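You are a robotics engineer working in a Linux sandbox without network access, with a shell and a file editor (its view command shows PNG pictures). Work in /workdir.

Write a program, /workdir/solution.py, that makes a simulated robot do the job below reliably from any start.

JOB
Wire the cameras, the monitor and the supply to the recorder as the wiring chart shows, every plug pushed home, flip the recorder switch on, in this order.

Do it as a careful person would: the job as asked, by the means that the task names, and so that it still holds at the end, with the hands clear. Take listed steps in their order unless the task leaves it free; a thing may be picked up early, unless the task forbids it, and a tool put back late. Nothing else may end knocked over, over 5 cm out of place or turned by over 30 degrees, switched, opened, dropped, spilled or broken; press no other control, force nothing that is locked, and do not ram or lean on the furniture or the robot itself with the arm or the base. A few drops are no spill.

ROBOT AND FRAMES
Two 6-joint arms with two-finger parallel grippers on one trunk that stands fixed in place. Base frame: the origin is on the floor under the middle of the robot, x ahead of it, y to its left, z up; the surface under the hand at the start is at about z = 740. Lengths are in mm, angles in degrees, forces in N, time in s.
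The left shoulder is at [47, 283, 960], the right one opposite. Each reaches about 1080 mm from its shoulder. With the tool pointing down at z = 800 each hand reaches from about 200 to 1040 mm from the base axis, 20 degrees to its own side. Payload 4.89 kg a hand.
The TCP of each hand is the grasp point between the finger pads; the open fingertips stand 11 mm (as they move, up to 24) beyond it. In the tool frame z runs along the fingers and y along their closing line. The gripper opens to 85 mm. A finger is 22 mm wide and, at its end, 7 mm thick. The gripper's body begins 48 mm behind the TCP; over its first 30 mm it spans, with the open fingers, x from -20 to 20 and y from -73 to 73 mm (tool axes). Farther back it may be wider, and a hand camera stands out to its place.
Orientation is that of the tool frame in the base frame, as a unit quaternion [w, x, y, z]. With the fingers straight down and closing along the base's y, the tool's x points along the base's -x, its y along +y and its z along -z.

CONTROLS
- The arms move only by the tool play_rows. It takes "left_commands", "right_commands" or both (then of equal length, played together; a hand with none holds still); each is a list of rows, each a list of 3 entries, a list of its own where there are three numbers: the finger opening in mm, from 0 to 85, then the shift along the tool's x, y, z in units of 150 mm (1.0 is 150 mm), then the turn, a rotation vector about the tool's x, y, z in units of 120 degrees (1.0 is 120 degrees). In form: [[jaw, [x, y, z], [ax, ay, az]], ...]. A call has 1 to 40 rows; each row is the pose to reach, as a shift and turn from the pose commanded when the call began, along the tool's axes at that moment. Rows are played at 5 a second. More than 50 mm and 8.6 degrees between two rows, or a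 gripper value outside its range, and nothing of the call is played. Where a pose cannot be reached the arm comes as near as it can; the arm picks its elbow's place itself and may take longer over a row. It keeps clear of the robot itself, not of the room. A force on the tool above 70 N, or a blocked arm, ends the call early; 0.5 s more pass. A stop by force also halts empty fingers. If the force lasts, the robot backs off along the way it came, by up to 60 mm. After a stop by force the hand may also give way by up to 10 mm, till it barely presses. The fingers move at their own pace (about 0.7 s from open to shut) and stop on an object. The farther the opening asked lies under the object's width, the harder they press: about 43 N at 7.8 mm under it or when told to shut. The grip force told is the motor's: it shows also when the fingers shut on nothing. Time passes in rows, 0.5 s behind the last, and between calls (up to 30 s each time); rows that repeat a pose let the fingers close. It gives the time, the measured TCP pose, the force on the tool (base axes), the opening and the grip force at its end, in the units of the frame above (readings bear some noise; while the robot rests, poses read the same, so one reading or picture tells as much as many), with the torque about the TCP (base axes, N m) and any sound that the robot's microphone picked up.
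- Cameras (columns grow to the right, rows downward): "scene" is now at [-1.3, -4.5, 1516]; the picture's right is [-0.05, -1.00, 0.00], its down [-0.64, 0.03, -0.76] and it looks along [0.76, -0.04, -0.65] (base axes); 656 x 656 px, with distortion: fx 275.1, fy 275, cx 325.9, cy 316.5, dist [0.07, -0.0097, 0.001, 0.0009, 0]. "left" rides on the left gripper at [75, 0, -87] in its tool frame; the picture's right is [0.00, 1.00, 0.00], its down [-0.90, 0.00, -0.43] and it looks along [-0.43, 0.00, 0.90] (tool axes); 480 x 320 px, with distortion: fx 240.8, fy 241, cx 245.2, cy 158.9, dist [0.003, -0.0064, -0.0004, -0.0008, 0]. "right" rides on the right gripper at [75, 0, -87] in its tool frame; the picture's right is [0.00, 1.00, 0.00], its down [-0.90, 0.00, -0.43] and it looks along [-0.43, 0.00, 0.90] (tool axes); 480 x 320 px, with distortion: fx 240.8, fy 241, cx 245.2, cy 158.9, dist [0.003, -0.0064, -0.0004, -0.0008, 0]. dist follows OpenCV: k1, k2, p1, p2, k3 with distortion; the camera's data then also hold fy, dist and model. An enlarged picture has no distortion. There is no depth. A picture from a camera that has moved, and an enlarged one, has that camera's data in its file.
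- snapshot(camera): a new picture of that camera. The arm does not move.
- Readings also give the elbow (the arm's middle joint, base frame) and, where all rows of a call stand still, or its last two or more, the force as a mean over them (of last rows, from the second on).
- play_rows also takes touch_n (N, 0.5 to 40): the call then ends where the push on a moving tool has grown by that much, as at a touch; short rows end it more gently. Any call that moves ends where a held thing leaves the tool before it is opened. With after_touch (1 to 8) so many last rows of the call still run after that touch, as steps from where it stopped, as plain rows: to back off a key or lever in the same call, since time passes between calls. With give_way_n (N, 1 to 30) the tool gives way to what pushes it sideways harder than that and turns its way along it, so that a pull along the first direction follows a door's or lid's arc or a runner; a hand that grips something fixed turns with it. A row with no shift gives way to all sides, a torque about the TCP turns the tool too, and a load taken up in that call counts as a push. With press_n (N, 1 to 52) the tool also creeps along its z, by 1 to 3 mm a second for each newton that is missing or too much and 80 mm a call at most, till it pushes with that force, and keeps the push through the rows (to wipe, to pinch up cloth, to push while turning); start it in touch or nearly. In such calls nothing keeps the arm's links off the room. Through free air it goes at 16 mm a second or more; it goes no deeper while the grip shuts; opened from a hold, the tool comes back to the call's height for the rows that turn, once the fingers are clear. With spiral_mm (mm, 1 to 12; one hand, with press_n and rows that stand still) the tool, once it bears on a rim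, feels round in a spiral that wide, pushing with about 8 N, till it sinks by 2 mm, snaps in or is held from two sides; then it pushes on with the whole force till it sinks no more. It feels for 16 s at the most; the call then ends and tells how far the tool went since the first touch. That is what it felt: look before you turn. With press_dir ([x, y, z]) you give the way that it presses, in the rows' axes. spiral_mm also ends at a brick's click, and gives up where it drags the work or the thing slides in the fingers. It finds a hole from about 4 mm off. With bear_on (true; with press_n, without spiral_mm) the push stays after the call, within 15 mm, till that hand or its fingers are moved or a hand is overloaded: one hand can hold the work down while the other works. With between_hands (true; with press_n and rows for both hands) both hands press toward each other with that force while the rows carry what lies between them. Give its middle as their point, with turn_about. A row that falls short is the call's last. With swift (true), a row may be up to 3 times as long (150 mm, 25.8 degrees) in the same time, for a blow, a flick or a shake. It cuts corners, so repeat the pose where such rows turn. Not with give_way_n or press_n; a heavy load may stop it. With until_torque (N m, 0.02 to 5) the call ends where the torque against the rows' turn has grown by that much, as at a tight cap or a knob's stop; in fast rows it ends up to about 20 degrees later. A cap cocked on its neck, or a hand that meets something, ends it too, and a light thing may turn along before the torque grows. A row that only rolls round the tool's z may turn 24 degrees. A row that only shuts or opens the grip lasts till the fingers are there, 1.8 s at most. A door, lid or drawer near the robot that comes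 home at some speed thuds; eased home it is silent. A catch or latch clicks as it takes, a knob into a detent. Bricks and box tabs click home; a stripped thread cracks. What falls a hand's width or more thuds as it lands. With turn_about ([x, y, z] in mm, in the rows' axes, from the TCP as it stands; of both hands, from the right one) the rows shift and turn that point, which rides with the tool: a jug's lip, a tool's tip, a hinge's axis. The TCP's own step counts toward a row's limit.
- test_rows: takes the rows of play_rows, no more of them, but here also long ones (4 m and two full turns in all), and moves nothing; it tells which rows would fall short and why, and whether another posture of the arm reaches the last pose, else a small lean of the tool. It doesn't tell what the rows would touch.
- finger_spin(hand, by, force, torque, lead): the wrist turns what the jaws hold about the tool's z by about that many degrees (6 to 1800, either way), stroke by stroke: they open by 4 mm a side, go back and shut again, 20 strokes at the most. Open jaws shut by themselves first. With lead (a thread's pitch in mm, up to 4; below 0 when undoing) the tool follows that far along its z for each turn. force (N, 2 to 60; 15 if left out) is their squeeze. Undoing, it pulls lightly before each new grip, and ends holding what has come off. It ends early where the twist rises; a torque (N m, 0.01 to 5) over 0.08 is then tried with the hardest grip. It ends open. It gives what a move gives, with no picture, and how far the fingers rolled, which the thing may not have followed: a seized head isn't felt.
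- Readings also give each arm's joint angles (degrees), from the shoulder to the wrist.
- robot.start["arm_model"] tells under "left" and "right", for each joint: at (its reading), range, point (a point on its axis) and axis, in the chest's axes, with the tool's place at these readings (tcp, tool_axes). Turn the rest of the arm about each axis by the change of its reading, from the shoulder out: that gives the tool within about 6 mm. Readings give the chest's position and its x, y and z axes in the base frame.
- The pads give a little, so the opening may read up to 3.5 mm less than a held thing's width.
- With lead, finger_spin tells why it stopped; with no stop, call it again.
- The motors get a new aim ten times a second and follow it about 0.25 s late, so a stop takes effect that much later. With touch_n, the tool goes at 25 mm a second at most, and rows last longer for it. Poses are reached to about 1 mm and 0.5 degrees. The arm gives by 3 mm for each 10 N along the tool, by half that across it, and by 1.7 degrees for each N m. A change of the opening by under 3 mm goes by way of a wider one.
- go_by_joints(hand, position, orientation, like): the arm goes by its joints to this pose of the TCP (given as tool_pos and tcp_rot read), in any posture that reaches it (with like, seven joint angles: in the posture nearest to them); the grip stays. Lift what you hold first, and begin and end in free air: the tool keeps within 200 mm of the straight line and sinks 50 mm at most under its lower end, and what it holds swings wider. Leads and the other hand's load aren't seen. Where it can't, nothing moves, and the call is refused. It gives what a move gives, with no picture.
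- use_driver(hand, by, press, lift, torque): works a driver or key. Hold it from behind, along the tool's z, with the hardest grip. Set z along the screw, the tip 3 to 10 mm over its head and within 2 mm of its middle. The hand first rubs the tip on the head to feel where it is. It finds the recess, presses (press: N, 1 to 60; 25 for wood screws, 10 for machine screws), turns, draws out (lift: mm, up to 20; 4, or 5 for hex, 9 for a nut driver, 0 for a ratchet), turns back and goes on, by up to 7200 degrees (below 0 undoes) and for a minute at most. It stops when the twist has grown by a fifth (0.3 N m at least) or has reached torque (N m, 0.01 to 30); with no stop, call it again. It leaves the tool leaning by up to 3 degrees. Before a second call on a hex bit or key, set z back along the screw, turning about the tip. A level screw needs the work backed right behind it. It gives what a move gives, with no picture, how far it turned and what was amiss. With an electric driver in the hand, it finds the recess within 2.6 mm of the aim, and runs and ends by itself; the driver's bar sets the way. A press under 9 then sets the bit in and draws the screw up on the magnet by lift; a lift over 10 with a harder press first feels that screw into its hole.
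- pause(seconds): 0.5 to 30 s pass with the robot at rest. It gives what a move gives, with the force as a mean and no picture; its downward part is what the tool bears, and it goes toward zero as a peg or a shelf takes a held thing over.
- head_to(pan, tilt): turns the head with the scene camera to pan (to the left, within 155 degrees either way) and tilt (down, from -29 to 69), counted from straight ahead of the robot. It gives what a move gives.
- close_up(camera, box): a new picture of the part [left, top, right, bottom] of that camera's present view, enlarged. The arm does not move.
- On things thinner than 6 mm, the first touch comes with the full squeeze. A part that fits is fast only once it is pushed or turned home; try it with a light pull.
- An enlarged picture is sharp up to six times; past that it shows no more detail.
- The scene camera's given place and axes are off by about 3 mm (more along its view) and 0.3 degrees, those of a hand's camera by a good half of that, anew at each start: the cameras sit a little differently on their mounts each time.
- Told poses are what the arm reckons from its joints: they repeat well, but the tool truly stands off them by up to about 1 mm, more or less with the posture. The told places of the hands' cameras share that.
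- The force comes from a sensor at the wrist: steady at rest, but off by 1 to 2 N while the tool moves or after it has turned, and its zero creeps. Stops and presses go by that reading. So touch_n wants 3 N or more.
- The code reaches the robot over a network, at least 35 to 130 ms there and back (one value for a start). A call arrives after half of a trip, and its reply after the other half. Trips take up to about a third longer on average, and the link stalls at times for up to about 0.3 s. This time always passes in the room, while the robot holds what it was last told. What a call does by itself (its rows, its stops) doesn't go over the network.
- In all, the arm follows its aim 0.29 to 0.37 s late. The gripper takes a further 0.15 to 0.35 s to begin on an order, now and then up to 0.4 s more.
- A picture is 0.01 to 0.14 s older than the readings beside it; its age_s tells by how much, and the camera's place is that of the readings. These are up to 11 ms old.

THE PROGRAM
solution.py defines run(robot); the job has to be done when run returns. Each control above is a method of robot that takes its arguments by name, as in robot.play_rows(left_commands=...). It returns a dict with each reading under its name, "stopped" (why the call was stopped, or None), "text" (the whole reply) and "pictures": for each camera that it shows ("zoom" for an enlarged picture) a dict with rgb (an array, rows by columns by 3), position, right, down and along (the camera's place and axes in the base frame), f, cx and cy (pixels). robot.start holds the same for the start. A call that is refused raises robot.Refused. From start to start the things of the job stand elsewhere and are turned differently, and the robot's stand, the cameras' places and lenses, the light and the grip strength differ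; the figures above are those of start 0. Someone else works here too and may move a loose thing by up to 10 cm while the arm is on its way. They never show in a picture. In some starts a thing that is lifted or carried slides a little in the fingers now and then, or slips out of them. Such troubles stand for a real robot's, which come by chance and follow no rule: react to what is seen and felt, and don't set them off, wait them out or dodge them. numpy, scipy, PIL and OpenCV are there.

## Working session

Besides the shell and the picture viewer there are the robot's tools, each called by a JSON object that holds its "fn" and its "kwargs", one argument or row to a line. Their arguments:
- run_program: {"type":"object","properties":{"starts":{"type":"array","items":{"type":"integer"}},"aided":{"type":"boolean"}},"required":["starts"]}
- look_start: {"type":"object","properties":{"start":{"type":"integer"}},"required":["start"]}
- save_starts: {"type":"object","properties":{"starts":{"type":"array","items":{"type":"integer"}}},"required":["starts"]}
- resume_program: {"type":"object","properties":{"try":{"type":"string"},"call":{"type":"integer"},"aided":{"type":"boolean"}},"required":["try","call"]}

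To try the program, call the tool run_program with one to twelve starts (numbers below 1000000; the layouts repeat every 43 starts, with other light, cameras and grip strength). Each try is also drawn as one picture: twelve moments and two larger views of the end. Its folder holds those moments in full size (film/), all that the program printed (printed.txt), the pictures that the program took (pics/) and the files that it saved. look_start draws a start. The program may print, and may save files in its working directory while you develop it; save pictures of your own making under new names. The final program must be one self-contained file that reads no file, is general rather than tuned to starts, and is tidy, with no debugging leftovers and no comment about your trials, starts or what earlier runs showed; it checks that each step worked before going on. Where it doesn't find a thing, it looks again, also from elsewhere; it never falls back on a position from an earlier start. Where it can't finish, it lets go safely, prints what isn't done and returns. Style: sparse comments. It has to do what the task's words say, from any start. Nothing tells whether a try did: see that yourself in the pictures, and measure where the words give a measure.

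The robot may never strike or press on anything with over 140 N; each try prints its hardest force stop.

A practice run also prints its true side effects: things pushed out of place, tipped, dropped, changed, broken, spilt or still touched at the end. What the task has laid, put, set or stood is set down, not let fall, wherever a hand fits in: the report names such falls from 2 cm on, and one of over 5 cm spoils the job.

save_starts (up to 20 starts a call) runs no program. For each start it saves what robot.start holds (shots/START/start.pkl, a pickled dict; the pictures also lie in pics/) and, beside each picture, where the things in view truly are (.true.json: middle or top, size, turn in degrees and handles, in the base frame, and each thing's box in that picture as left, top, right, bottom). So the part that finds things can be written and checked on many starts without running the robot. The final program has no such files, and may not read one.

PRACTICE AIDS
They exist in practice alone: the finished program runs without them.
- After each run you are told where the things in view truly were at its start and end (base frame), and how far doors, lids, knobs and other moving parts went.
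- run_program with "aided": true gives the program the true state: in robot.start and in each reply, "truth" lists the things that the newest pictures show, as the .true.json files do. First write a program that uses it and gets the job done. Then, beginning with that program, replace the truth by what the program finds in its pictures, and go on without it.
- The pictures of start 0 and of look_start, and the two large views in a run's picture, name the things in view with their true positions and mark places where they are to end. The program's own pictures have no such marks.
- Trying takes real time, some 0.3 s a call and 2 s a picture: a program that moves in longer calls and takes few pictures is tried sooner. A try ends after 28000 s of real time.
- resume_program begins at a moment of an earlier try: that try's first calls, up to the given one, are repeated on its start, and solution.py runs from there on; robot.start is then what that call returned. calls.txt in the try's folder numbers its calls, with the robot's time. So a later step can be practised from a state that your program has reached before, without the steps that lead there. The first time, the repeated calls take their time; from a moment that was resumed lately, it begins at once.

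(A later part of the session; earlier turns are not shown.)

```bash
cd /workdir; cat src/b_vision.py
```

```text
# ---------------------------------------------------------------- pictures

class View:
    """A picture with its camera, and colour maps that are measured against the table's hue."""

    def __init__(self, picture, table_hue=None):
        self.rgb, self.position = picture["rgb"], np.array(picture["position"], float)
        self.axes = np.array([picture["right"], picture["down"], picture["along"]], float)
        self.focal = np.array([picture["f"], picture.get("fy", picture["f"])], float)
        self.centre = np.array([picture["cx"], picture["cy"]], float)
        self.dist = picture.get("dist")
        self.size = np.array(self.rgb.shape[1::-1])
        self.table_hue, self.maps = table_hue, {}
        log = np.log(cv2.GaussianBlur(self.rgb.astype(np.float32), (0, 0), 0.7) + 4.0)
        self.light = log.mean(2)
        self.hue = log[..., ::2] - log[..., 1:2]

    def project(self, points):
        local = (np.asarray(points, float) - self.position) @ self.axes.T
        x, y = np.moveaxis(local[..., :2] / np.maximum(local[..., 2:], 1.0), -1, 0)
        if self.dist is not None:
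            k1, k2, p1, p2, k3 = self.dist
            r = np.minimum(x * x + y * y, 3.0)
            gain = 1 + r * (k1 + r * (k2 + r * k3))
            x, y = x * gain + 2 * p1 * x * y + p2 * (r + 2 * x * x), y * gain + p1 * (r + 2 * y * y) + 2 * p2 * x * y
        return np.stack([x, y], -1) * self.focal + self.centre

    def shows(self, points, margin=0):
        pixels = self.project(points)
        return np.all((pixels >= margin) & (pixels <= self.size - 1 - margin), -1)

    def scale(self, point):
        """Pixels to the mm at a point."""
        return self.focal[0] / ((point - self.position) @ self.axes[2])

    def sample(self, image, points, outside=0.0):
        return lookup(image, self.project(points), outside)

    def measure_table_hue(self, points):
        pixels = self.project(points)[self.shows(points)].astype(int)
        hues = self.hue[pixels[:, 1], pixels[:, 0]]
        middle = np.median(hues, 0)
        for _ in range(3):
            near = np.abs(hues - middle).max(1)
            middle = np.median(hues[near <= max(0.05, np.percentile(near, 20))], 0)
        self.table_hue = middle
        return middle

    def colour(self, name):
        """How much each pixel looks like that lead, from 0 to 1; "plain" is grey, black or metal."""
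        if not self.maps:
            self.maps = self.colour_maps()
        return self.maps[name]

    def colour_maps(self):
        hue = self.hue - np.float32(self.table_hue)
        strength = np.linalg.norm(hue, axis=2)
        direction = np.degrees(np.arctan2(hue[..., 1], hue[..., 0]))
        maps = {}
        for name, middle, width, least in (("red", 0, 35, 0.2), ("yellow", -82, 28, 0.22),
                                           ("green", -155, 35, 0.16), ("blue", 125, 28, 0.36)):
            maps[name] = ramp(strength, least, least + 0.2) * ramp(np.abs(wrap(direction - middle)), width + 10, width)
        dull = 1 - np.max(list(maps.values()), 0)
        cool = hue[..., 1] - hue[..., 0]
        reach = int(np.clip(34 * self.scale(self.position + 0.9 * self.range() * self.axes[2]) / 4, 3, 60)) | 1
        small = cv2.resize(self.light, None, fx=0.25, fy=0.25, interpolation=cv2.INTER_AREA)
        ground = cv2.morphologyEx(small, cv2.MORPH_CLOSE, np.ones((reach, reach), np.uint8))
        shade = cv2.resize(ground, tuple(self.size)) - self.light
        plain = ramp(cool, 0.03, 0.15) * ramp(np.abs(wrap(direction - 115)), 75, 55) * dull
        maps["black"] = ramp(shade + 2 * np.clip(cool, -0.2, 0.15), 0.6, 0.95) * dull
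        maps["grey"] = ramp(cool, 0.07, 0.2) * plain * ramp(shade, 0.95, 0.7)
        maps["plain"] = plain
        maps["any"] = np.max([image for image in maps.values()], 0)
        maps["dark"] = np.clip(1.25 * (1 - np.exp(-shade)), 0, 1)
        return {name: image.astype(np.float32) for name, image in maps.items()}

    def range(self):
        return (self.position[2] - TABLE) / max(-self.axes[2, 2], 0.5)


def lookup(image, pixels, outside=0.0):
    values = ndimage.map_coordinates(image, [pixels[..., 1].ravel(), pixels[..., 0].ravel()], order=1, cval=outside)
    return values.reshape(pixels.shape[:-1])


def find_row(view):
    """Matches the row's pattern of dark and light fronts; gives its pose and the match."""
    points, tones = [], []

    def patch(middle, half, x, z, tone):
        for y in np.linspace(middle - half, middle + half, max(2, int(half / 4.5))):
            for t in (0.0, 0.5, 1.0):
                points.append((x[0] + t * (x[1] - x[0]), y, z[0] + t * (z[1] - z[0])))
                tones.append(tone)

    for middle, half in ((SOCKETS["supply"], 37), (0, 130), (SOCKETS["monitor"], 37)):
        patch(middle, half, (0, 0), (5, 28), -1.0)
        patch(middle, half, (-8, -22), (0, 0), 0.8)
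    for name in CAMERAS:
        patch(SOCKETS[name], 36, (0, 0), (5, 28), 0.8)
    patch(30, 100, (25, 100), (62, 62), -1.0)
    for middle in (-150, 150):
        patch(middle, 6, (-5, 15), (0, 0), 0.8)
    points, tones = np.array(points), np.array(tones) - np.mean(tones)

    def best(xs, ys, yaws):
        places = grid(xs, ys, [TABLE]).reshape(-1, 3)
        results = []
        for yaw in yaws:
            light = view.sample(view.light, places[:, None] + points @ frame(yaw).T, 4.0)
            light -= light.mean(1, keepdims=True)
            match = light @ tones / np.linalg.norm(tones) / (np.linalg.norm(light, axis=1) + 1e-3)
            results.append((match.max(), *places[match.argmax(), :2], yaw))
        return max(results)

    match, x, y, yaw = best(np.arange(600, 1050, 14.0), span(280, 14), span(16, 2))
    for size in (1.0, 0.3):
        match, x, y, yaw = best(x + size * span(14, 2), y + size * span(14, 2), yaw + size * span(2, 0.4))
    return Row(x, y, yaw), match


def socket_outline(kind, grow):
    """Points round a socket's plate, in the row's axes."""
    half = np.array(kind.plate) / 2 + grow
    if kind.is_round:
        turn = np.radians(np.arange(0, 360, 11.25))
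        flat = np.stack([np.cos(turn), np.sin(turn)], 1) * half
    else:
        along = np.linspace(-0.85, 0.85, 8)
        flat = np.concatenate([np.stack([along * kind.plate[0] / 2, np.full(8, s * half[1])], 1) for s in (-1, 1)]
                              + [np.stack([np.full(8, s * half[0]), along * kind.plate[1] / 2], 1) for s in (-1, 1)])
    return np.insert(flat, 0, 0.0, axis=1)


def find_sockets(view, row, names, reach):
    """The level shift of the row that fits these sockets' rims best, and the rims' contrast."""
    def contrast(shifts):
        total = 0.0
        for name in names:
            blur = max(0.0, 1.0 / view.scale(row.socket(name)) - 0.15)
            inner, rim, outer = (
                view.sample(view.light, row.socket(name) + shifts[:, None]
                            + socket_outline(SOCKET_KIND[name], grow) @ row.axes.T)
                for grow in (-0.5 - blur, 0.3, 1.1 + blur))
            edge = rim - inner if name in CAMERAS else rim - (inner + outer) / 2
            if name in CAMERAS:
                edge = np.minimum((edge + outer - inner) / 2, edge + 0.1)
            total = total + np.tanh(edge / 0.4).mean(1)
        return total / len(names)

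    shift = np.zeros(3)
    for size, step in ((reach, 0.35), (0.5, 0.1)):
        shifts = shift + grid(span(size * 1.4, step * 1.4), span(size, step), [0]).reshape(-1, 3) @ row.axes.T
        scores = contrast(shifts)
        shift = shifts[scores.argmax()]
    return shift, scores.max()


def read_letters(patches):
    """Reads the last dark mark in each patch of light values; every letter occurs once."""
    glyphs = {letter: [float(c == "#") for c in rows.replace(" ", "")] for letter, rows in LETTERS.items()}
    matches = []
    for patch in patches:
        labels, _ = ndimage.label(patch < (patch.min() + np.percentile(patch, 70)) / 2)
        boxes = [box for box in ndimage.find_objects(labels)
                 if 0.3 < len(patch[box]) / len(patch) < 0.95 and patch[box].shape[1] > 0.4 * len(patch[box])]
        if not boxes:
            raise Trouble("a letter is not legible")
        mark = cv2.resize(-patch[max(boxes, key=lambda box: box[1].stop)], (7, 7), interpolation=cv2.INTER_AREA)
        matches.append({letter: np.corrcoef(mark.ravel(), glyph)[0, 1] for letter, glyph in glyphs.items()})
    letters = max(itertools.permutations(LETTERS), key=lambda order: sum(m[c] for m, c in zip(matches, order)))
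    note("letters", letters, [100 * m[c] for m in matches for c in m])  #D
    if sorted(m[c] for m, c in zip(matches, letters))[1] < 0.4:
        raise Trouble("the letters are not legible")
    return letters


def read_chart(view, row):
    """For each channel, from the top: the colour of its lead and the letter of its camera."""
    bottom = view.project(row.to_base([135, 0, 62]))[1]
    bars = []
    for colour in COLOURS[:4]:
        labels, count = ndimage.label(view.colour(colour)[:int(bottom)] > 0.5)
        pixels = np.argwhere(labels == np.bincount(labels.ravel())[1:].argmax() + 1)[:, ::-1] if count else []
        if len(pixels) < 300:
            raise Trouble(f"the chart's {colour} lead is not in view")
        line = np.polyfit(*pixels.T, 1)
        bars.append((pixels[:, 1].mean(), colour, [(x, np.polyval(line, x)) for x in np.percentile(pixels[:, 0], [1, 99])]))
    _, colours, ends = zip(*sorted(bars))
    # On the chart, a bar runs from 0 to 1 and the rows are 1 apart.
    to_picture, _ = cv2.findHomography(grid(range(4), [0, 1])[..., ::-1].reshape(-1, 2), np.reshape(ends, (-1, 2)))
    zones = [grid(n + np.linspace(-0.58, 0.32, 40), np.linspace(1.55, 1.9, 70))[..., ::-1].copy() for n in range(4)]
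    return zip(colours, read_letters([lookup(view.light, cv2.perspectiveTransform(zone, to_picture), 5.0)
                                      for zone in zones]))


def sticker(view, row, camera):
    """The light values on a camera's sticker."""
    zone = grid([0], SOCKETS[camera] - np.arange(14, 40.5, 0.5), np.arange(31, 8, -0.5))[0]
    return view.sample(view.light, row.to_base(zone)).T


class Plan:
    """Maps of the leads on the table, put together from some views. Its places are (x, y) in the row's axes."""
    CELL, HEIGHT = 1.5, 4.5

    def __init__(self, views, row, around=None):
        self.views, self.row, self.rooms = views, row, {}
        low, high = np.array([2 - TABLE_DEPTH, 6 - TABLE_HALF]), np.array([-9, TABLE_HALF - 6])
        if around is not None:
            low, high = np.maximum(low, self.place(around) - 90), np.minimum(high, self.place(around) + 90)
        self.corner = low
        points = row.to_base(grid(*map(np.arange, low, high, [self.CELL] * 2), [self.HEIGHT])[:, :, 0])
        pixels = [view.project(points).astype(np.float32) for view in views]
        best = np.argmin([np.abs(p / view.size - 0.5).max(2) for p, view in zip(pixels, views)], 0)
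        self.maps = {colour: np.choose(best, [cv2.remap(view.colour(colour), p, None, cv2.INTER_LINEAR)
                                              for p, view in zip(pixels, views)]) for colour in COLOURS}

    def place(self, point):
        return self.row.to_row(point)[..., :2]

    def apparent_place(self, point):
        """Where a point above the table shows in the maps."""
        eye = self.views[0].position
        return self.place(eye + (point - eye) * (eye[2] - TABLE - self.HEIGHT) / (eye[2] - point[2]))

    def at(self, image, places, outside=0.0):
        return lookup(image.T, (np.asarray(places) - self.corner) / self.CELL, outside)

    def room(self, colours, places):
        """The distance from these places to the nearest of those leads, up to 99."""
        key = frozenset(colours)
        if key not in self.rooms:
            taken = np.zeros(self.maps["red"].shape, bool)
            for colour in colours:
                taken |= ndimage.binary_opening(self.maps[colour] > 0.35, np.ones((2, 2)))
            self.rooms[key] = np.minimum(cv2.distanceTransform(np.uint8(~taken), cv2.DIST_L2, 5), 66) * self.CELL
        return self.at(self.rooms[key], places, 99)

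    def fill(self, plug):
        """The share of that plug's body that shows in its colour."""
        view = min(self.views, key=lambda view: np.abs(view.project(plug.middle) / view.size - 0.5).max())
        points = plug.middle + grid(span(10, 2), span(4, 2), [4]) @ plug.axes.T
        return view.sample(view.colour(BODY_MAP[plug.colour]), points).mean()

    def plugs(self, colour):
        """Plugs of that colour that lie on the table, the best first."""
        kind, image = PLUG_KIND[colour], self.maps[colour]
        blobs = cv2.GaussianBlur(image, (0, 0), 0.3 * kind.width / self.CELL)
        peaks = np.argwhere((blobs == ndimage.maximum_filter(blobs, 9)) & (blobs > 0.4))
        peaks = sorted(peaks, key=lambda p: -blobs[tuple(p)])[:14]
        half, front = kind.width / 2, BODY + (kind.nose[0] if colour in ("grey", "black") else 0)
        parts = [(grid(span(10, 4), [2 - half, 0, half - 2]), 1.0),
                 (grid([-17, -21, -25, -30, -35], [0]), 0.45),
                 (grid([front + 8, front + 12, front + 17], [-3, 0, 3]), -0.6),
                 (grid([-8, 0, 8], [-half - 6, half + 6]), -0.6),
                 (grid([-26, -32], [-9, 9]), -0.4)]
        points = np.concatenate([p.reshape(-1, 2) for p, _ in parts])
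        weights = np.concatenate([np.full(p.size // 2, w / (p.size // 2)) for p, w in parts])
        yaws = np.arange(-180, 180, 6.0)
        turned = np.array([points @ frame(yaw)[:2, :2].T for yaw in yaws])
        found = []
        for peak in peaks:
            places = self.corner + (peak + grid(span(6, 1), span(6, 1)).reshape(-1, 2)) * self.CELL
            scores = self.at(image, places[:, None, None] + turned) @ weights
            i, j = np.unravel_index(scores.argmax(), scores.shape)
            found.append(Plug(colour, self.row.to_base([*places[i], kind.height / 2]), frame(self.row.yaw + yaws[j]),
                              scores[i, j]))
        plugs = []
        for plug in sorted(found, key=lambda p: -p.score):
            if plug.score > 0.6 and all(np.linalg.norm(plug.middle - p.middle) > 14 for p in plugs):
                plugs.append(plug)
        return plugs

    def follow(self, colour, start, yaw, length):
        """Places along that cable, a step apart, from the start on as far as it shows."""
        others = np.max([image for name, image in self.maps.items() if name != colour], 0)
        likely = np.maximum(cv2.GaussianBlur(self.maps[colour], (0, 0), 0.8), 0.4 * others)
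        paths, ways, scores = start[None, None], np.radians([yaw]), np.zeros(1)
        turns = np.radians(span(30, 6))
        for _ in range(int(length / Strand.STEP)):
            ways = (ways[:, None] + turns).ravel()
            parents = np.repeat(np.arange(len(paths)), len(turns))
            ends = paths[parents, -1] + Strand.STEP * np.stack([np.cos(ways), np.sin(ways)], 1)
            scores = (scores[:, None] - 2.5 * turns ** 2).ravel() + self.at(likely, ends)
            order = np.argsort(-scores)
            keys = np.column_stack([ends / 1.5, ways / 0.15]).round()[order]
            keep = order[np.sort(np.unique(keys, axis=0, return_index=True)[1])[:120]]
            paths, ways, scores = np.concatenate([paths[parents[keep]], ends[keep, None]], 1), ways[keep], scores[keep]
        return paths[0, :max(np.cumsum(self.at(likely, paths[0]) - 0.3).argmax() + 1, 3)]

    def strand(self, plug):
        start = self.place(plug.point(-BODY - RELIEF))
        return Strand(self, plug, self.follow(plug.colour, start, plug.yaw - self.row.yaw + 180, 0.8 * LEAD))


class Strand:
    """A piece of cable from a plug's sleeve on, and the leads that lie across it or across the plug."""
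    STEP = 6.0

    def __init__(self, plan, plug, places):
        self.places, self.runs = places, self.STEP * np.arange(len(places))
        self.yaws = bearing(-np.gradient(ndimage.gaussian_filter1d(places, 1.0, axis=0, mode="nearest"), axis=0))
        runs = np.arange(-2 * BODY - RELIEF - plug.kind.nose[0], self.runs[-1], 1.0)
        fine = np.column_stack([np.interp(runs, np.append(runs[0], self.runs), values)
                                for values in np.vstack([plan.place(plug.tip()), places]).T])
        seen = {name: plan.at(image, fine) for name, image in plan.maps.items()}
        self.seen = np.interp(self.runs, runs, seen[plug.colour])
        self.covers = []
        for name, other in seen.items():
            labels, count = ndimage.label((other > 0.45) & (other > seen[plug.colour] + 0.2))
            for part in (np.flatnonzero(labels == n + 1) for n in range(count)):
                ring = fine[part[len(part) // 2]] + np.linspace(9, 16, 3)[:, None, None] * RING
                aside = np.linalg.norm(ring[:, :, None] - fine, axis=3).min(2) > 4.5
                if len(part) > 1 and (plan.at(plan.maps[name], ring) * aside).max(1).mean() > 0.4:
                    self.covers.append((runs[part[-1]], name, fine[part[-1]]))

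    def under(self, colours, within=LIFTED):
        """Those of these leads that lie across the piece next to the plug."""
        return {name for run, name, _ in self.covers if name in colours and run < within}


def plug_parts(kind):
    """Corner points of the convex parts of a plug: body, nose, sleeve and the cable's beginning."""
    def tube(ends):
        turn = np.radians(np.arange(0, 360, 22.5))
        return np.concatenate([np.stack([np.full(16, x), r * np.cos(turn), r * np.sin(turn)], 1) for x, r in ends])

    def box(x, width, height):
        return grid([x], [-width / 2, width / 2], [-height / 2, height / 2]).reshape(-1, 3)

    ball = grid(*[[0, 0.4, 1]] * 3).reshape(-1, 3)[1:]
    ball = np.unique((ball / np.linalg.norm(ball, axis=1, keepdims=True)).round(3), axis=0)
    core = np.array([BODY, kind.width / 2, kind.height / 2]) - kind.corner
    body = (grid(*[[-1, 1]] * 3).reshape(-1, 1, 3) * (core + kind.corner * ball)).reshape(-1, 3)
    length, width, height = kind.nose
    end = BODY + length
    if kind.is_round:
        nose = tube([(BODY, width / 2), (end - 1, width / 2), (end, width / 2 - 1)])
    else:
        nose = np.concatenate([box(BODY, width, height), box(end - 1.3, width, height), box(end, width - 2, height - 2)])
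    back = -BODY - RELIEF
    return body, nose, tube([(-BODY, 4.6), (back, 3.1)]), tube([(back, CABLE), (back - 8, CABLE)])


def plug_outline(view, plug):
    """Points of the plug, in its own axes, that lie on its outline, their normals in the picture and their part."""
    parts = plug_parts(plug.kind)
    flat = [view.project(plug.middle + part @ plug.axes.T).astype(np.float32) for part in parts]
    hulls = [cv2.convexHull(f, returnPoints=False)[:, 0] for f in flat]
    pitch = 1.2 * view.scale(plug.middle)
    points, normals, owners = [], [], []
    for n, (part, pixels, hull) in enumerate(zip(parts[:3], flat, hulls)):
        ring = np.append(hull, hull[0])
        run = np.concatenate([[0], np.cumsum(np.linalg.norm(np.diff(pixels[ring], axis=0), axis=1))])
        others = [flat[m][hulls[m]] for m in range(4) if m != n and (n, m) != (0, 1)]
        for s in np.arange(pitch / 2, run[-1], pitch):
            i = np.searchsorted(run, s) - 1
            t = (s - run[i]) / (run[i + 1] - run[i])
            a, b = ring[i], ring[i + 1]
            along = (pixels[b] - pixels[a]) / (run[i + 1] - run[i])
            normal, pixel = np.array([along[1], -along[0]]), pixels[a] + t * (pixels[b] - pixels[a])
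            beyond = tuple(map(float, pixel + 0.6 * pitch * normal))
            if all(cv2.pointPolygonTest(other, beyond, False) < 0 for other in others):
                on_nose = n == 0 and cv2.pointPolygonTest(flat[1][hulls[1]], beyond, False) >= 0
                points.append(part[a] + t * (part[b] - part[a]))
                normals.append(normal)
                owners.append("seam" if on_nose else ("body", "nose", "sleeve")[n])
    return np.array(points), np.array(normals), np.array(owners)


def outline_edges(view, plug, reach):
    """For each outline point: the point, its normal, the pixel of the edge found near it and that edge's strength."""
    points, normals, owners = plug_outline(view, plug)
    keep = owners != ("seam" if plug.colour == "grey" else "nose")
    points, normals = points[keep], normals[keep]
    pixels = view.project(plug.middle + points @ plug.axes.T)
    scale = view.scale(plug.middle)
    width = max(3, int(1.0 * scale / 0.5))
    steps = span(int(reach * scale) + width * 0.5, 0.5)
    lines = pixels[:, None] + steps[:, None] * normals[:, None]
    profile = lookup(view.colour(BODY_MAP[plug.colour]), lines, np.nan)
    total = np.cumsum(np.nan_to_num(profile), 1)
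    drop = (2 * total[:, width:-width] - total[:, :-2 * width] - total[:, 2 * width:]) / width
    steps = steps[width:-width] + 0.25
    best = (drop - 0.15 * (steps / (reach * scale)) ** 2).argmax(1)
    strength = drop[np.arange(len(best)), best]
    edges = pixels + steps[best, None] * normals
    for other in COLOURS[:4]:
        if other != plug.colour:
            strength = strength * (1 - 0.7 * lookup(view.colour(other), edges + 0.8 * scale * normals))
    strength[np.isnan(profile).any(1)] = 0
    return points, normals, edges, np.clip(strength, 0, 1)


def fit_plug(views, plug, spread, first_reach=5):
    """Fits the plug's outline in these views. spread: how far it may be from the guess, along and about its axes.

    The score of the result is the share of the outline that lies on a clear edge.
    """
    spread = np.array(spread, float)

    def moved(change):
        return Plug(plug.colour, plug.middle + plug.axes @ change[:3],
                    plug.axes @ Rotation.from_rotvec(change[3:], degrees=True).as_matrix())

    def misses(change, found):
        now = moved(change)
        return np.concatenate([((view.project(now.middle + points @ now.axes.T) - targets) * normals).sum(1)
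                               / view.scale(now.middle) for view, (points, normals, targets, _) in zip(views, found)])

    change = np.zeros(6)
    for reach in (first_reach, 4, 2.5, 1.5, 1.0, 1.0):
        found = [outline_edges(view, moved(change), reach) for view in views]
        strength = np.concatenate([f[3] for f in found])
        for _ in range(4):
            miss = misses(change, found)
            slopes = np.stack([(misses(change + 0.1 * e, found) - miss) / 0.1 for e in np.eye(6)], 1)
            weight = strength ** 2 / (1 + (miss / (0.3 * reach)) ** 2) ** 2 / (0.5 * max(reach, 1.5)) ** 2
            change -= np.linalg.solve(slopes.T @ (weight[:, None] * slopes) + np.diag(spread ** -2),
                                      slopes.T @ (weight * miss) + change / spread ** 2)
    result = moved(change)
    result.score = float(np.mean((np.abs(misses(change, found)) < 0.6) & (strength > 0.3)))
    return result


def fit_cable(views, colour, point, yaw):
    """The point and the yaw of the cable that runs near that point, and how clearly it shows."""
    places = point * [1, 1, 0] + grid([0], span(15, 0.75), TABLE + np.arange(CABLE, 36, 1.5)).reshape(-1, 3) @ frame(yaw).T
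    pattern = grid(span(12, 3), [-5.5, -1.2, 0, 1.2, 5.5], [0]).reshape(-1, 3)
    weights = np.where(np.abs(pattern[:, 1]) > 3, -0.4 / 18, 1 / 27)
    results = []
    for turn in yaw + span(30, 5):
        points = places[:, None] + pattern @ frame(turn).T
        scores = np.mean([view.sample(view.colour(colour), points) @ weights for view in views], 0)
        scores -= 0.003 * (places[:, 2] - TABLE)
        results.append((scores.max(), tuple(places[scores.argmax()]), turn))
    score, place, yaw = max(results)
    return np.array(place), yaw, score


def filled(views, points):
    """How surely a lead fills these points: it must show there in every view."""
    return ramp(np.min([view.sample(view.colour("any"), points) for view in views], 0), 0.3, 0.6)
```

```bash
cd /workdir; cat src/c_rig.py src/d_plan.py
```

```text
# ---------------------------------------------------------------- the robot

class Rig:
    """Moves the hands through poses in the base frame and takes pictures."""

    def __init__(self, robot):
        self.robot, self.reply = robot, robot.start
        self.aim = {hand: self.pose(hand) for hand in SIDE}
        self.jaw = {hand: min(85.0, self.width(hand)) for hand in SIDE}
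        self.table_hues = {camera: [] for camera in ("scene", *SIDE)}
        self.shoulder = {hand: np.add(robot.start["chest position"], robot.start["arm_model"][hand]["point"][0])
                         for hand in SIDE}
        self.wholes = {camera: View(picture) for camera, picture in robot.start["pictures"].items()}
        self.scene_shift = np.zeros(3)
        self.sounds = set()

    def pose(self, hand, reply=None):
        reply = reply or self.reply
        w, x, y, z = reply[hand + "_tcp_rot"]
        return np.array(reply[hand + "_tool_pos"], float), Rotation.from_quat([x, y, z, w]).as_matrix()

    def width(self, hand):
        return self.reply[hand + "_gripper_width"]

    def push(self, hand):
        return -np.array(self.reply[hand + "_wrist_force"], float)

    def holds(self, hand):
        return self.jaw[hand] == 0 and self.width(hand) > 1.5

    def listen(self, reply):
        self.sounds.update(word.strip(",;.") for line in reply["text"].splitlines() if line.startswith("heard")
                           for word in line.split())
        return reply

    def heard(self, sound):
        """Whether that sound was heard since it was last asked for."""
        found = sound in self.sounds
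        self.sounds.discard(sound)
        return found

    def reaches(self, hand, position, axes):
        wrist = position - 242 * axes[:, 2] - self.shoulder[hand]
        swing = np.arctan2(wrist[1], wrist[0]) + SIDE[hand] * np.arcsin(min(1.0, 127 / np.hypot(*wrist[:2])))
        normal = np.array([-np.sin(swing), np.cos(swing), 0.0])
        link = np.cross(axes[:, 2], normal)
        wrist -= 100 * link / np.linalg.norm(link)
        stretch = np.linalg.norm(wrist - normal * (wrist @ normal))
        return (280 < stretch < 800 and abs(tool_angles(axes)[0] - np.degrees(swing)) < 165
                and SIDE[hand] * position[1] > 170 - PARKED[1] and np.hypot(*position[:2]) > 290)

    def try_move(self, hand, *way, step=45.0, **options):
        """Plays the waypoints (position, axes, opening); what is left out stays. Gives why it stopped, or None."""
        position, axes = self.pose(hand)
        if np.linalg.norm(position - self.aim[hand][0]) > 1.0 or np.abs(axes - self.aim[hand][1]).max() > 0.012:
            self.aim[hand] = position, axes
        start, rows = np.append(self.aim[hand][0], tool_angles(self.aim[hand][1])), []
        jaw = self.jaw[hand]
        for waypoint in way:
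            position, axes, opening = (*waypoint, None, None, None)[:3]
            jaw = jaw if opening is None else float(opening)
            end = np.append(start[:3] if position is None else position,
                            start[3:] if axes is None else tool_angles(axes))
            count = int(max(np.linalg.norm((end - start)[:3]) / step, np.linalg.norm((end - start)[3:]) / 7.5)) + 1
            rows += [(jaw, pose[:3], tool(*pose[3:])) for pose in np.linspace(start, end, count + 1)[1:]]
            start = end
        for first in range(0, len(rows), 40):
            origin, base = self.aim[hand]
            commands = [[jaw, ((position - origin) @ base / 150).tolist(),
                         (Rotation.from_matrix(base.T @ axes).as_rotvec(degrees=True) / 120).tolist()]
                        for jaw, position, axes in rows[first:first + 40]]
            try:
                self.reply = self.listen(self.robot.play_rows(**{hand + "_commands": commands}, **options))
            except self.robot.Refused as refusal:
                return f"was refused a move ({refusal})"
            self.jaw[hand], *self.aim[hand] = rows[first:first + 40][-1]
            stop = self.reply["stopped"] or ("out of reach" if "out of reach" in self.reply["text"] else None)
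            note_move(self, hand, options)  #D
            if stop or "press_n" in options:
                self.aim[hand] = self.pose(hand)
            if stop:
                if self.reply[hand + "_grip_force"] < 10:
                    self.jaw[hand] = min(85.0, self.width(hand))
                return stop
        return None

    def move(self, hand, *way, **options):
        stop = self.try_move(hand, *way, **options)
        if stop:
            raise Trouble(f"the {hand} hand {stop.split(';')[0]}")

    def whole_scene(self):
        self.wholes["scene"] = View(self.robot.snapshot(camera="scene")["pictures"]["scene"])
        return self.wholes["scene"]

    def look(self, camera, point, zoom, table=None):
        """A view of that point, enlarged. table: points of the table, to learn its hue in this camera."""
        whole = self.wholes[camera]
        if camera in SIDE:
            (then, then_axes), (now, now_axes) = self.pose(camera, self.robot.start), self.pose(camera)
            point = then + then_axes @ now_axes.T @ (point - now)
        size = (whole.size / zoom).astype(int)
        corner = np.clip(whole.project(point) - size / 2, 0, whole.size - size).astype(int)
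        reply = self.listen(self.robot.close_up(camera=camera, box=[*corner.tolist(), *(corner + size).tolist()]))
        view = View(reply["pictures"]["zoom"])
        if camera == "scene":
            view.position += self.scene_shift
        hues = self.table_hues[camera]
        if table is not None and view.shows(table).sum() > 100:
            hues.append(view.measure_table_hue(table))
        view.table_hue = np.median(hues, 0) if hues else np.zeros(2)
        note_view(self, camera, view)  #D
        return view


def hand_points(opening):
    """Points on the hand's outside, in the tool's axes."""
    half, turn = opening / 2, np.radians(np.arange(0, 360, 30))
    parts = [grid([-11, 0, 11], [s * half, s * (half + 7)], [FINGER, 14]) for s in (-1, 1)]
    parts += [grid([-11, 11], [s * half, s * (half + 15)], [5, -8]) for s in (-1, 1)]
    parts += [grid([-14, 14], span(half + 32, (half + 32) / 2), [-22, -35]),
              grid([-20, 20], span(68, 17), [-48, -63, -78]),
              grid([55, 98], span(24, 24), [-68, -108])]
    parts += [np.stack([r * np.cos(turn), r * np.sin(turn), np.full(12, z)], 1)
              for r, z in ((40, -85), (42, -115), (45, -145), (52, -180), (60, -215), (60, -250))]
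    return np.concatenate([part.reshape(-1, 3) for part in parts])


def clear_of_devices(row, position, axes, opening, margin=4.0):
    x, y, z = row.to_row(position + hand_points(opening) @ axes.T).T
    return not any(np.any((x > near - margin) & (x < far + margin) & (np.abs(y - middle) < half + margin)
                          & (z < height + margin)) for near, far, middle, half, height in DEVICES)


def viewpoint(point, yaw, pitch, distance, slant):
    """The tool pose from which the hand's camera sees the point at that slant from the vertical."""
    axes = tool(yaw, pitch)
    return point - distance * tool(yaw, slant)[:, 2] - axes @ HAND_CAMERA, axes


# ---------------------------------------------------------------- planning

class Grip:
    """How a plug is taken: the tool's lean, where the fingertips sit along and above it, and the gap a side."""

    def __init__(self, pitch, along=-1.5, lift=0.0, gap=7.0):
        self.pitch, self.along, self.lift, self.gap = pitch, along, lift, gap

    def opening(self, plug):
        return plug.kind.width + 2 * self.gap

    def pose(self, plug):
        pitch = self.pitch + (plug.rise if abs(plug.rise) > 4 else 0.0)
        axes = tool(plug.yaw, pitch)
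        tips = plug.point(self.along)
        tips[2] = self.lift + max(TABLE + 1.2 + 11 * abs(np.sin(np.radians(pitch))),
                                  tips[2] - plug.kind.height / 2 + 11 * np.sin(np.radians(self.pitch)))
        return tips - FINGER * axes[:, 2], axes

    def held(self, plug):
        return plug.into(*self.pose(plug))


def holding(held, plug):
    """The tool pose that brings the held plug to that plug's pose."""
    axes = plug.axes @ held.axes.T
    return plug.middle - axes @ held.middle, axes


def obstruction(views, position, axes, width, opening):
    """How much of other things (mm3) the fingers would meet on their way down and shut."""
    sides = np.arange(width / 2 + 2.2, opening / 2 + 7, 1.5)
    points = grid(span(11.25, 1.5), np.append(sides, -sides), [FINGER]).reshape(-1, 3)
    weights = np.where(np.abs(points[:, 1]) > opening / 2 + 3.5, 0.4, 1.0)
    heights = np.arange(2.5, 40, 1.5)
    columns = (position + points @ axes.T)[:, None] + heights[:, None] * UP
    return 1.5 ** 3 * (filled(views, columns) * np.where(heights > 16, 0.5, 1.0)).sum(1) @ weights


def dragged(joints, links, paths):
    """Where a chain comes to lie when a hand draws it along each path, the hand's last place first."""
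    chain = np.repeat(np.vstack([joints[0], joints])[:, None], len(paths), 1)
    for hand in subdivided(np.moveaxis(paths, 1, 0), 16):
        chain[0], height = hand[:, :2], hand[:, 2:].sum(1)
        leash = np.sqrt(links[0] ** 2 - height ** 2) - 0.12 * height
        for n, link in enumerate([leash, *links[1:]]):
            gap = chain[n + 1] - chain[n]
            chain[n + 1] = chain[n] + gap * np.minimum(1, link / (np.hypot(*gap.T) + 1e-6))[:, None]
    return chain


def subdivided(points, parts):
    return np.concatenate([np.linspace(a, b, parts + 1)[1:] for a, b in zip(points, points[1:])])


def awkwardness(places, room, yaws=0.0):
    """How hard a plug would be to take at these places: 0 for easy, 1 and more for hard."""
    x, y = np.moveaxis(places, -1, 0)
    return (ramp(room, 34, 8) + 1.5 * ramp(x, -80, -35) + ramp(np.abs(wrap(yaws)), 100, 140)
            + 3 * ramp(-x, TABLE_DEPTH - 70, TABLE_DEPTH - 25) + 3 * ramp(np.abs(y), TABLE_HALF - 70, TABLE_HALF - 35))


class End:
    """A loose plug with the cable behind it, its socket, and the place of the lead's other plug."""

    def __init__(self, plug, place, strand, socket, other):
        self.plug, self.colour, self.place, self.strand, self.socket = plug, plug.colour, place, strand, socket
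        self.other = strand.places[-1] if other is None else other


class Planner:
    """Chooses the next move from the last look at the table.

    A plug must not be lifted while a wired lead lies across its cable, or it would pull that lead out;
    it is first drawn free along the table.
    """
    CARRY = 56.0  # height of a plug before the sockets: over those that are in

    def __init__(self, rig):
        self.rig = rig
        self.row, self.rows, self.plan = None, {}, None  # rows: the row as each hand's camera sees it
        self.wired = {}  # socket: colour
        self.mishaps = []  # what went wrong, with which lead, where

    def count(self, what, colour, place=None):
        return sum(w == what and c == colour and (place is None or np.linalg.norm(p - place) < 22)
                   for w, c, p in self.mishaps)

    def other_leads(self, colour):
        """The other leads: those with a plug in a socket, and the loose ones."""
        wired = set(self.wired.values()) - {colour}
        return wired, set(COLOURS) - wired - {colour}

    def anchor(self, colour):
        """Where that lead's cable leaves a plug that is in its socket, or None."""
        return next((np.array([-2 * BODY - RELIEF, SOCKETS[socket], SOCKET_HEIGHT])
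                     for socket in self.wired if self.wired[socket] == colour), None)

    def fits(self, hand, position, axes, opening):
        return self.rig.reaches(hand, position, axes) and clear_of_devices(self.row, position, axes, opening)

    def placed(self, colour, place, yaw=0.0, height=None):
        height = PLUG_KIND[colour].height / 2 if height is None else height
        return Plug(colour, self.row.to_base([*place, height]), frame(self.row.yaw + yaw))

    def seated(self, colour, socket, gap=None, hand=None):
        """The plug's pose with its nose that far before the socket, or else home."""
        row = self.rows.get(hand, self.row)
        out = 0.0 if gap is None else PLUG_KIND[colour].nose[0] + gap
        return Plug(colour, row.socket(socket) - (BODY + out) * row.ahead, row.axes)

    def hover_poses(self, hand, point, yaw):
        """Poses from which the hand's camera looks down on the point: from above, then from the sides."""
        def best(shifts):
            poses = ((position + shift * heading(yaw + 90), axes) for shift in shifts for pitch in (0, 10, 20, 30)
                     for distance in (205, 250)
                     for position, axes in [viewpoint(point, yaw, pitch, distance, pitch + 13)])
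            return next((pose for pose in poses if self.fits(hand, *pose, 60)), None)

        above = best([0])
        return above and [pose for pose in (above, best([100, 60]), best([-100, -60])) if pose]

    def suits(self, hand, grip, plug, goal):
        """Whether that hand can take the plug with that grip and bring it to the goal."""
        position, axes = grip.pose(plug)
        there, there_axes = holding(grip.held(plug), goal)
        return (all(self.fits(hand, position + z * UP, axes, grip.opening(plug)) for z in (0, 55))
                and all(self.rig.reaches(hand, there + z * UP, there_axes) for z in (0, 25))
                and clear_of_devices(self.row, there, there_axes, plug.kind.width, 0))

    def best_hand(self, plug, goal):
        """The hand that brings the plug to the goal with the least lean, and that lean."""
        hands = sorted(SIDE, key=lambda hand: -SIDE[hand] * (plug.middle[1] + goal.middle[1]))
        return next(((hand, pitch) for pitch in (12, 18, 24, 30) for hand in hands
                     if self.suits(hand, Grip(pitch), plug, goal) and self.hover_poses(hand, plug.middle, plug.yaw)),
                    (None, None))

    def free_places(self, colour, wanted):
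        """Places at which a plug could be laid down, the best first."""
        places = grid(np.arange(-330, -60, 6), span(TABLE_HALF - 70, 6))
        cost = (np.linalg.norm(places - wanted, axis=2)
                + 400 * awkwardness(places, self.plan.room(set(COLOURS) - {colour}, places)))
        if self.anchor(colour) is not None:
            cost += 20 * np.maximum(np.linalg.norm(places - self.anchor(colour)[:2], axis=2) - 0.85 * LEAD, 0)
        best = np.flatnonzero(cost == ndimage.minimum_filter(cost, 3))
        return places.reshape(-1, 2)[best[np.argsort(cost.ravel()[best])]]

    def loose_plugs(self, colour, count):
        """The plugs of that lead that lie on the table, from left to right; doubtful ones if there are no others."""
        plugs = []
        for plug in self.plan.plugs(colour):
            x, y = self.plan.place(plug.middle)
            at_socket = x > -45 and any(c == colour and abs(y - SOCKETS[s]) < 30 for s, c in self.wired.items())
            plug.score -= 0.3 * at_socket + 0.2 * self.count("missing", colour, (x, y))
            if plug.score > 0.65 and self.plan.place(plug.tip())[0] < 8:
                plugs.append(plug)
        plugs.sort(key=lambda plug: -plug.score)
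        note("loose", colour, [(*self.plan.place(p.middle), p.yaw, 100 * p.score) for p in plugs[:4]])  #D
        plugs = [plug for plug in plugs[:count] if plug.score > 0.85] or plugs[:1]
        return sorted(plugs, key=lambda plug: -self.plan.place(plug.middle)[1])

    def ends(self, colour, sockets):
        """The lead's loose ends, the one that leads the way first."""
        free = sorted((s for s in sockets if s not in self.wired), key=lambda s: -SOCKETS[s])
        plugs = self.loose_plugs(colour, len(free))
        places = [self.plan.place(plug.middle) for plug in plugs]
        if plugs and np.mean([SOCKETS[s] for s in free]) < np.mean(places, 0)[1]:
            free, plugs, places = free[::-1], plugs[::-1], places[::-1]
        others = [self.anchor(colour)[:2]] if len(free) == 1 else places[::-1] if len(plugs) == 2 else [None]
        ends = [End(plug, place, self.plan.strand(plug), socket, other)
                for plug, place, socket, other in zip(plugs, places, free, others)]
        return ends or ([self.hidden_end(colour, free[0])] if len(free) == 1 else [])

    def hidden_end(self, colour, socket):
        """For a plug that doesn't show: a stand-in, straight on from where its cable is last seen."""
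        anchor = self.anchor(colour)
        places = self.plan.follow(colour, self.plan.apparent_place(self.row.to_base(anchor)), 180, LEAD)
        yaw = bearing(places[-1] - places[-3])
        runs = np.arange(Strand.STEP, LEAD - Strand.STEP * len(places), Strand.STEP)
        places = np.vstack([places, places[-1] + runs[:, None] * heading(yaw)[:2]])[::-1]
        place = places[0] + (BODY + RELIEF) * heading(yaw)[:2]
        plug = self.placed(colour, place, yaw)
        return End(plug, place, Strand(self.plan, plug, places), socket, anchor[:2])

    def next_lead(self, leads, tries):
        """The first lead of the order in which the fewest plugs are lifted from under a lead or buried under one."""
        ends = {colour: self.ends(colour, sockets) for colour, sockets in leads.items()}

        def harm(first, then):
            low, high = sorted(SOCKETS[s] for s in leads[first])
            middle, half = [0, (low + high) / 2], [290 - 0.28 * (high - low), (high - low) / 2 + 10]
            inside = [np.linalg.norm((np.vstack([end.place, end.strand.places[:30]]) - middle) / half, axis=1) < 1
                      for end in ends[then]]
            return (sum(0.6 * part.any() + 0.5 * part.mean() for part in inside)
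                    + sum(1.3 for end in ends[first] if end.strand.under({then})))

        harms = {pair: harm(*pair) for pair in itertools.permutations(leads, 2)}
        note("order", [(a[0] + b[0], h) for (a, b), h in harms.items() if h])  #D
        return min(itertools.permutations(leads),
                   key=lambda order: sum(harms[pair] for pair in itertools.combinations(order, 2))
                   + 0.4 * tries[order[0]] - 3 * (order[0] in self.wired.values()) + 5 * (not ends[order[0]]))[0]

    def ties(self, end):
        """The wired leads that keep this plug from being lifted."""
        wired, _ = self.other_leads(end.colour)
        return end.strand.under(wired) or (wired if self.count("tied", end.colour, end.place) else set())

    def route(self, end, goal):
        """Ways (x, y, height) for a carried plug, the best first, and whether each drags the lead's other plug.

        They rise high, so that the cable is peeled off the table and comes to lie on top of the other leads.
        """
        start, last, anchor = end.place, self.plan.place(goal.middle), self.anchor(end.colour)
        turn = last[1] - 140 * heading(goal.yaw - self.row.yaw)[1]
        shapes = grid([230, 150, 90], [-230, -170, -300], [0, 70 * np.sign(last[1] - start[1])]).reshape(-1, 3)
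        paths = np.array([[(*start, 45), (lane, start[1], height), (lane, turn + beyond, 0.87 * height),
                           (*last, self.CARRY)] for height, lane, beyond in shapes])
        cost = np.abs(shapes - [230, -230, 0]) @ [1 / 70, 1 / 300, 1 / 300]
        if anchor is not None:
            away = paths[:, 1:3] - anchor
            paths[:, 1:3] = anchor + away * np.minimum(1, (LEAD - 80) / np.linalg.norm(away, axis=2, keepdims=True))
            return [(paths[n], False) for n in np.argsort(cost)]
        other = dragged([end.other], [LEAD + 10], paths)[1]
        moved = ramp(np.linalg.norm(other - end.other, axis=1), 0, 40)
        cost += moved * awkwardness(other, self.plan.room(set(COLOURS) - {end.colour}, other))
        return [(paths[n], moved[n] > 0) for n in np.argsort(cost)]

    def plan_take(self, end):
        """The hand that takes the plug and its goal: the socket, or a place where the other hand can go on."""
        home = self.seated(end.colour, end.socket)
        hand, _ = self.best_hand(end.plug, home)
        if hand:
            return hand, home, True
        yaw = 45 * np.sign(SOCKETS[end.socket] - end.place[1])
        for place in self.free_places(end.colour, [-300, -self.row.origin[1]])[:12]:
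            spot = self.placed(end.colour, place, yaw)
            hand, _ = self.best_hand(end.plug, spot)
            if hand and np.linalg.norm(place - end.place) > 40 and self.best_hand(spot, home)[0]:
                return hand, spot, False
        return None

    def pinches(self, end, longest):
        """Clear points of the cable, as (cost, index on the strand): the best one of each stretch."""
        plan, strand, colour = self.plan, end.strand, end.colour
        wired, loose = self.other_leads(colour)
        pads = grid(span(15, 3), [-17, -14, -11, -8, -5.5, 5.5, 8, 11, 14, 17]).reshape(-1, 2)
        points = np.array([place + pads @ frame(yaw)[:2, :2].T for place, yaw in zip(strand.places, strand.yaws)])
        cost = (strand.runs / 600 + 12 * plan.at(np.max(list(plan.maps.values()), 0), points).mean(1)
                + 4 * ramp(strand.seen, 0.6, 0.2) + 2 * ramp(plan.room(wired, strand.places), 26, 12)
                + ramp(plan.room(loose, strand.places), 22, 10)
                + [1.5 * self.count("pinch", colour, place) for place in strand.places]
                + 9 * ((strand.runs < 10) | (strand.runs > longest) | (strand.places[:, 0] < 18 - TABLE_DEPTH)))
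        best = (first + cost[first:first + 5].argmin() for first in range(0, len(cost), 5))
        return [(cost[n], n) for n in best if cost[n] < 6]

    def pull_ways(self, end, n):
        """Ways for a hand that has pinched the cable at that index, as (cost, path, turn of the hand)."""
        plan, strand, colour = self.plan, end.strand, end.colour
        place, run, yaw, anchor = strand.places[n], strand.runs[n], strand.yaws[n], self.anchor(colour)
        wired, loose = self.other_leads(colour)
        ties = self.ties(end) | strand.under(wired, LEAD)
        firsts = [place - step * heading(way)[:2] for way in (yaw, 0) for step in (25, 90, 160)]
        lasts = grid(np.arange(-360, -100, 32), place[1] + span(400, 40)).reshape(-1, 2)
        paths = np.array([[place, np.clip(first, [-460, 30 - TABLE_HALF], [-60, TABLE_HALF - 30]), last]
                          for first in firsts for last in lasts if abs(last[1]) < TABLE_HALF - 30])
        joints = np.vstack([strand.places[n:3:-8], end.place]) if n > 3 else np.vstack([place, end.place])
        near = dragged(joints[1:], np.linalg.norm(np.diff(joints, axis=0), axis=1), paths)
        joints = np.vstack([strand.places[n + 8::8], end.other])
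        links = np.full(len(joints), 8 * Strand.STEP)
        links[-1] = LEAD + BODY + RELIEF - run - links[:-1].sum()
        far = dragged(joints, links, paths)
        plugs = near[-1]
        lifted = subdivided(np.concatenate([near[::-1], far[1:-1][:max(0, int((LIFTED - run) / links[0]))]]), 8)
        track = subdivided(np.moveaxis(paths, 1, 0), 70)
        legs = np.diff(paths, axis=1)
        lengths = np.linalg.norm(legs, axis=2)
        own = np.linalg.norm(subdivided(far, 4) - plugs, axis=2).min(0)

        def meets(colours, places, gap=5.5):
            return (plan.room(colours, places) < gap).any(0)

        cost = (2 * awkwardness(plugs, plan.room(wired | loose, plugs), bearing(plugs - near[-2]))
                + 3 * meets(ties, lifted) + 0.4 * meets(wired, lifted) + 0.5 * meets(loose, lifted)
                + 6 * meets(ties, track) + 0.5 * meets(wired, track) + 0.5 * meets(loose, track, 8)
                + 0.6 * ramp(own, 28, 8) + 1.5 * ramp(np.linalg.norm(far[-1] - plugs, axis=1), 50, 25)
                + 3 * (np.linalg.norm(plugs - end.place, axis=1) < 40) + lengths.sum(1) / 900
                + ramp(-(legs[:, 0] * legs[:, 1]).sum(1) / (lengths[:, 0] + 1), 0, 50))
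        if anchor is None:
            moved = ramp(np.linalg.norm(far[-1] - end.other, axis=1), 0, 40)
            cost += 0.7 * moved * awkwardness(far[-1], plan.room(wired | loose, far[-1]))
        else:
            cost += 12 * (np.linalg.norm(paths[:, 1:] - anchor[:2], axis=2).max(1) > LEAD - run - 25)
        turns = wrap(bearing(near[1] - near[0]) - yaw)
        return [(cost[k], paths[k], turns[k]) for k in np.argsort(cost)[:40] if cost[k] < 12]

    def plan_pull(self, end, roll=0.0):
        """The cost, the hand and the tool's poses (at the pinch, then on) for drawing the plug to a free place."""
        ways = sorted(((pinch + cost, n, path, turn) for pinch, n in self.pinches(end, 25 if roll else LEAD - 80)
                       for cost, path, turn in self.pull_ways(end, n)), key=lambda way: way[0])
        for cost, n, path, turn in ways:
            point, yaw = self.row.to_base([*path[0], CABLE]), end.strand.yaws[n]
            for hand, flip, pitch in itertools.product(sorted(SIDE, key=lambda hand: -SIDE[hand] * point[1]),
                                                       (0, 180) if abs(yaw) < 110 else (180, 0), (0, 10, 20)):
                first = wrap(self.row.yaw + yaw + flip)
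                last = np.clip(first + turn, -120, 120)
                poses = [(self.row.to_base([*place, 0]) - FINGER * axes[:, 2], axes) for place, axes in
                         zip(path, (tool(first, pitch), tool(first, pitch), tool(last, pitch, -roll if flip else roll)))]
                if (all(self.fits(hand, position + z * UP, axes, 15) for position, axes in poses for z in (0, 40))
                        and self.hover_poses(hand, point, first)):
                    return cost, hand, poses
        return None
```

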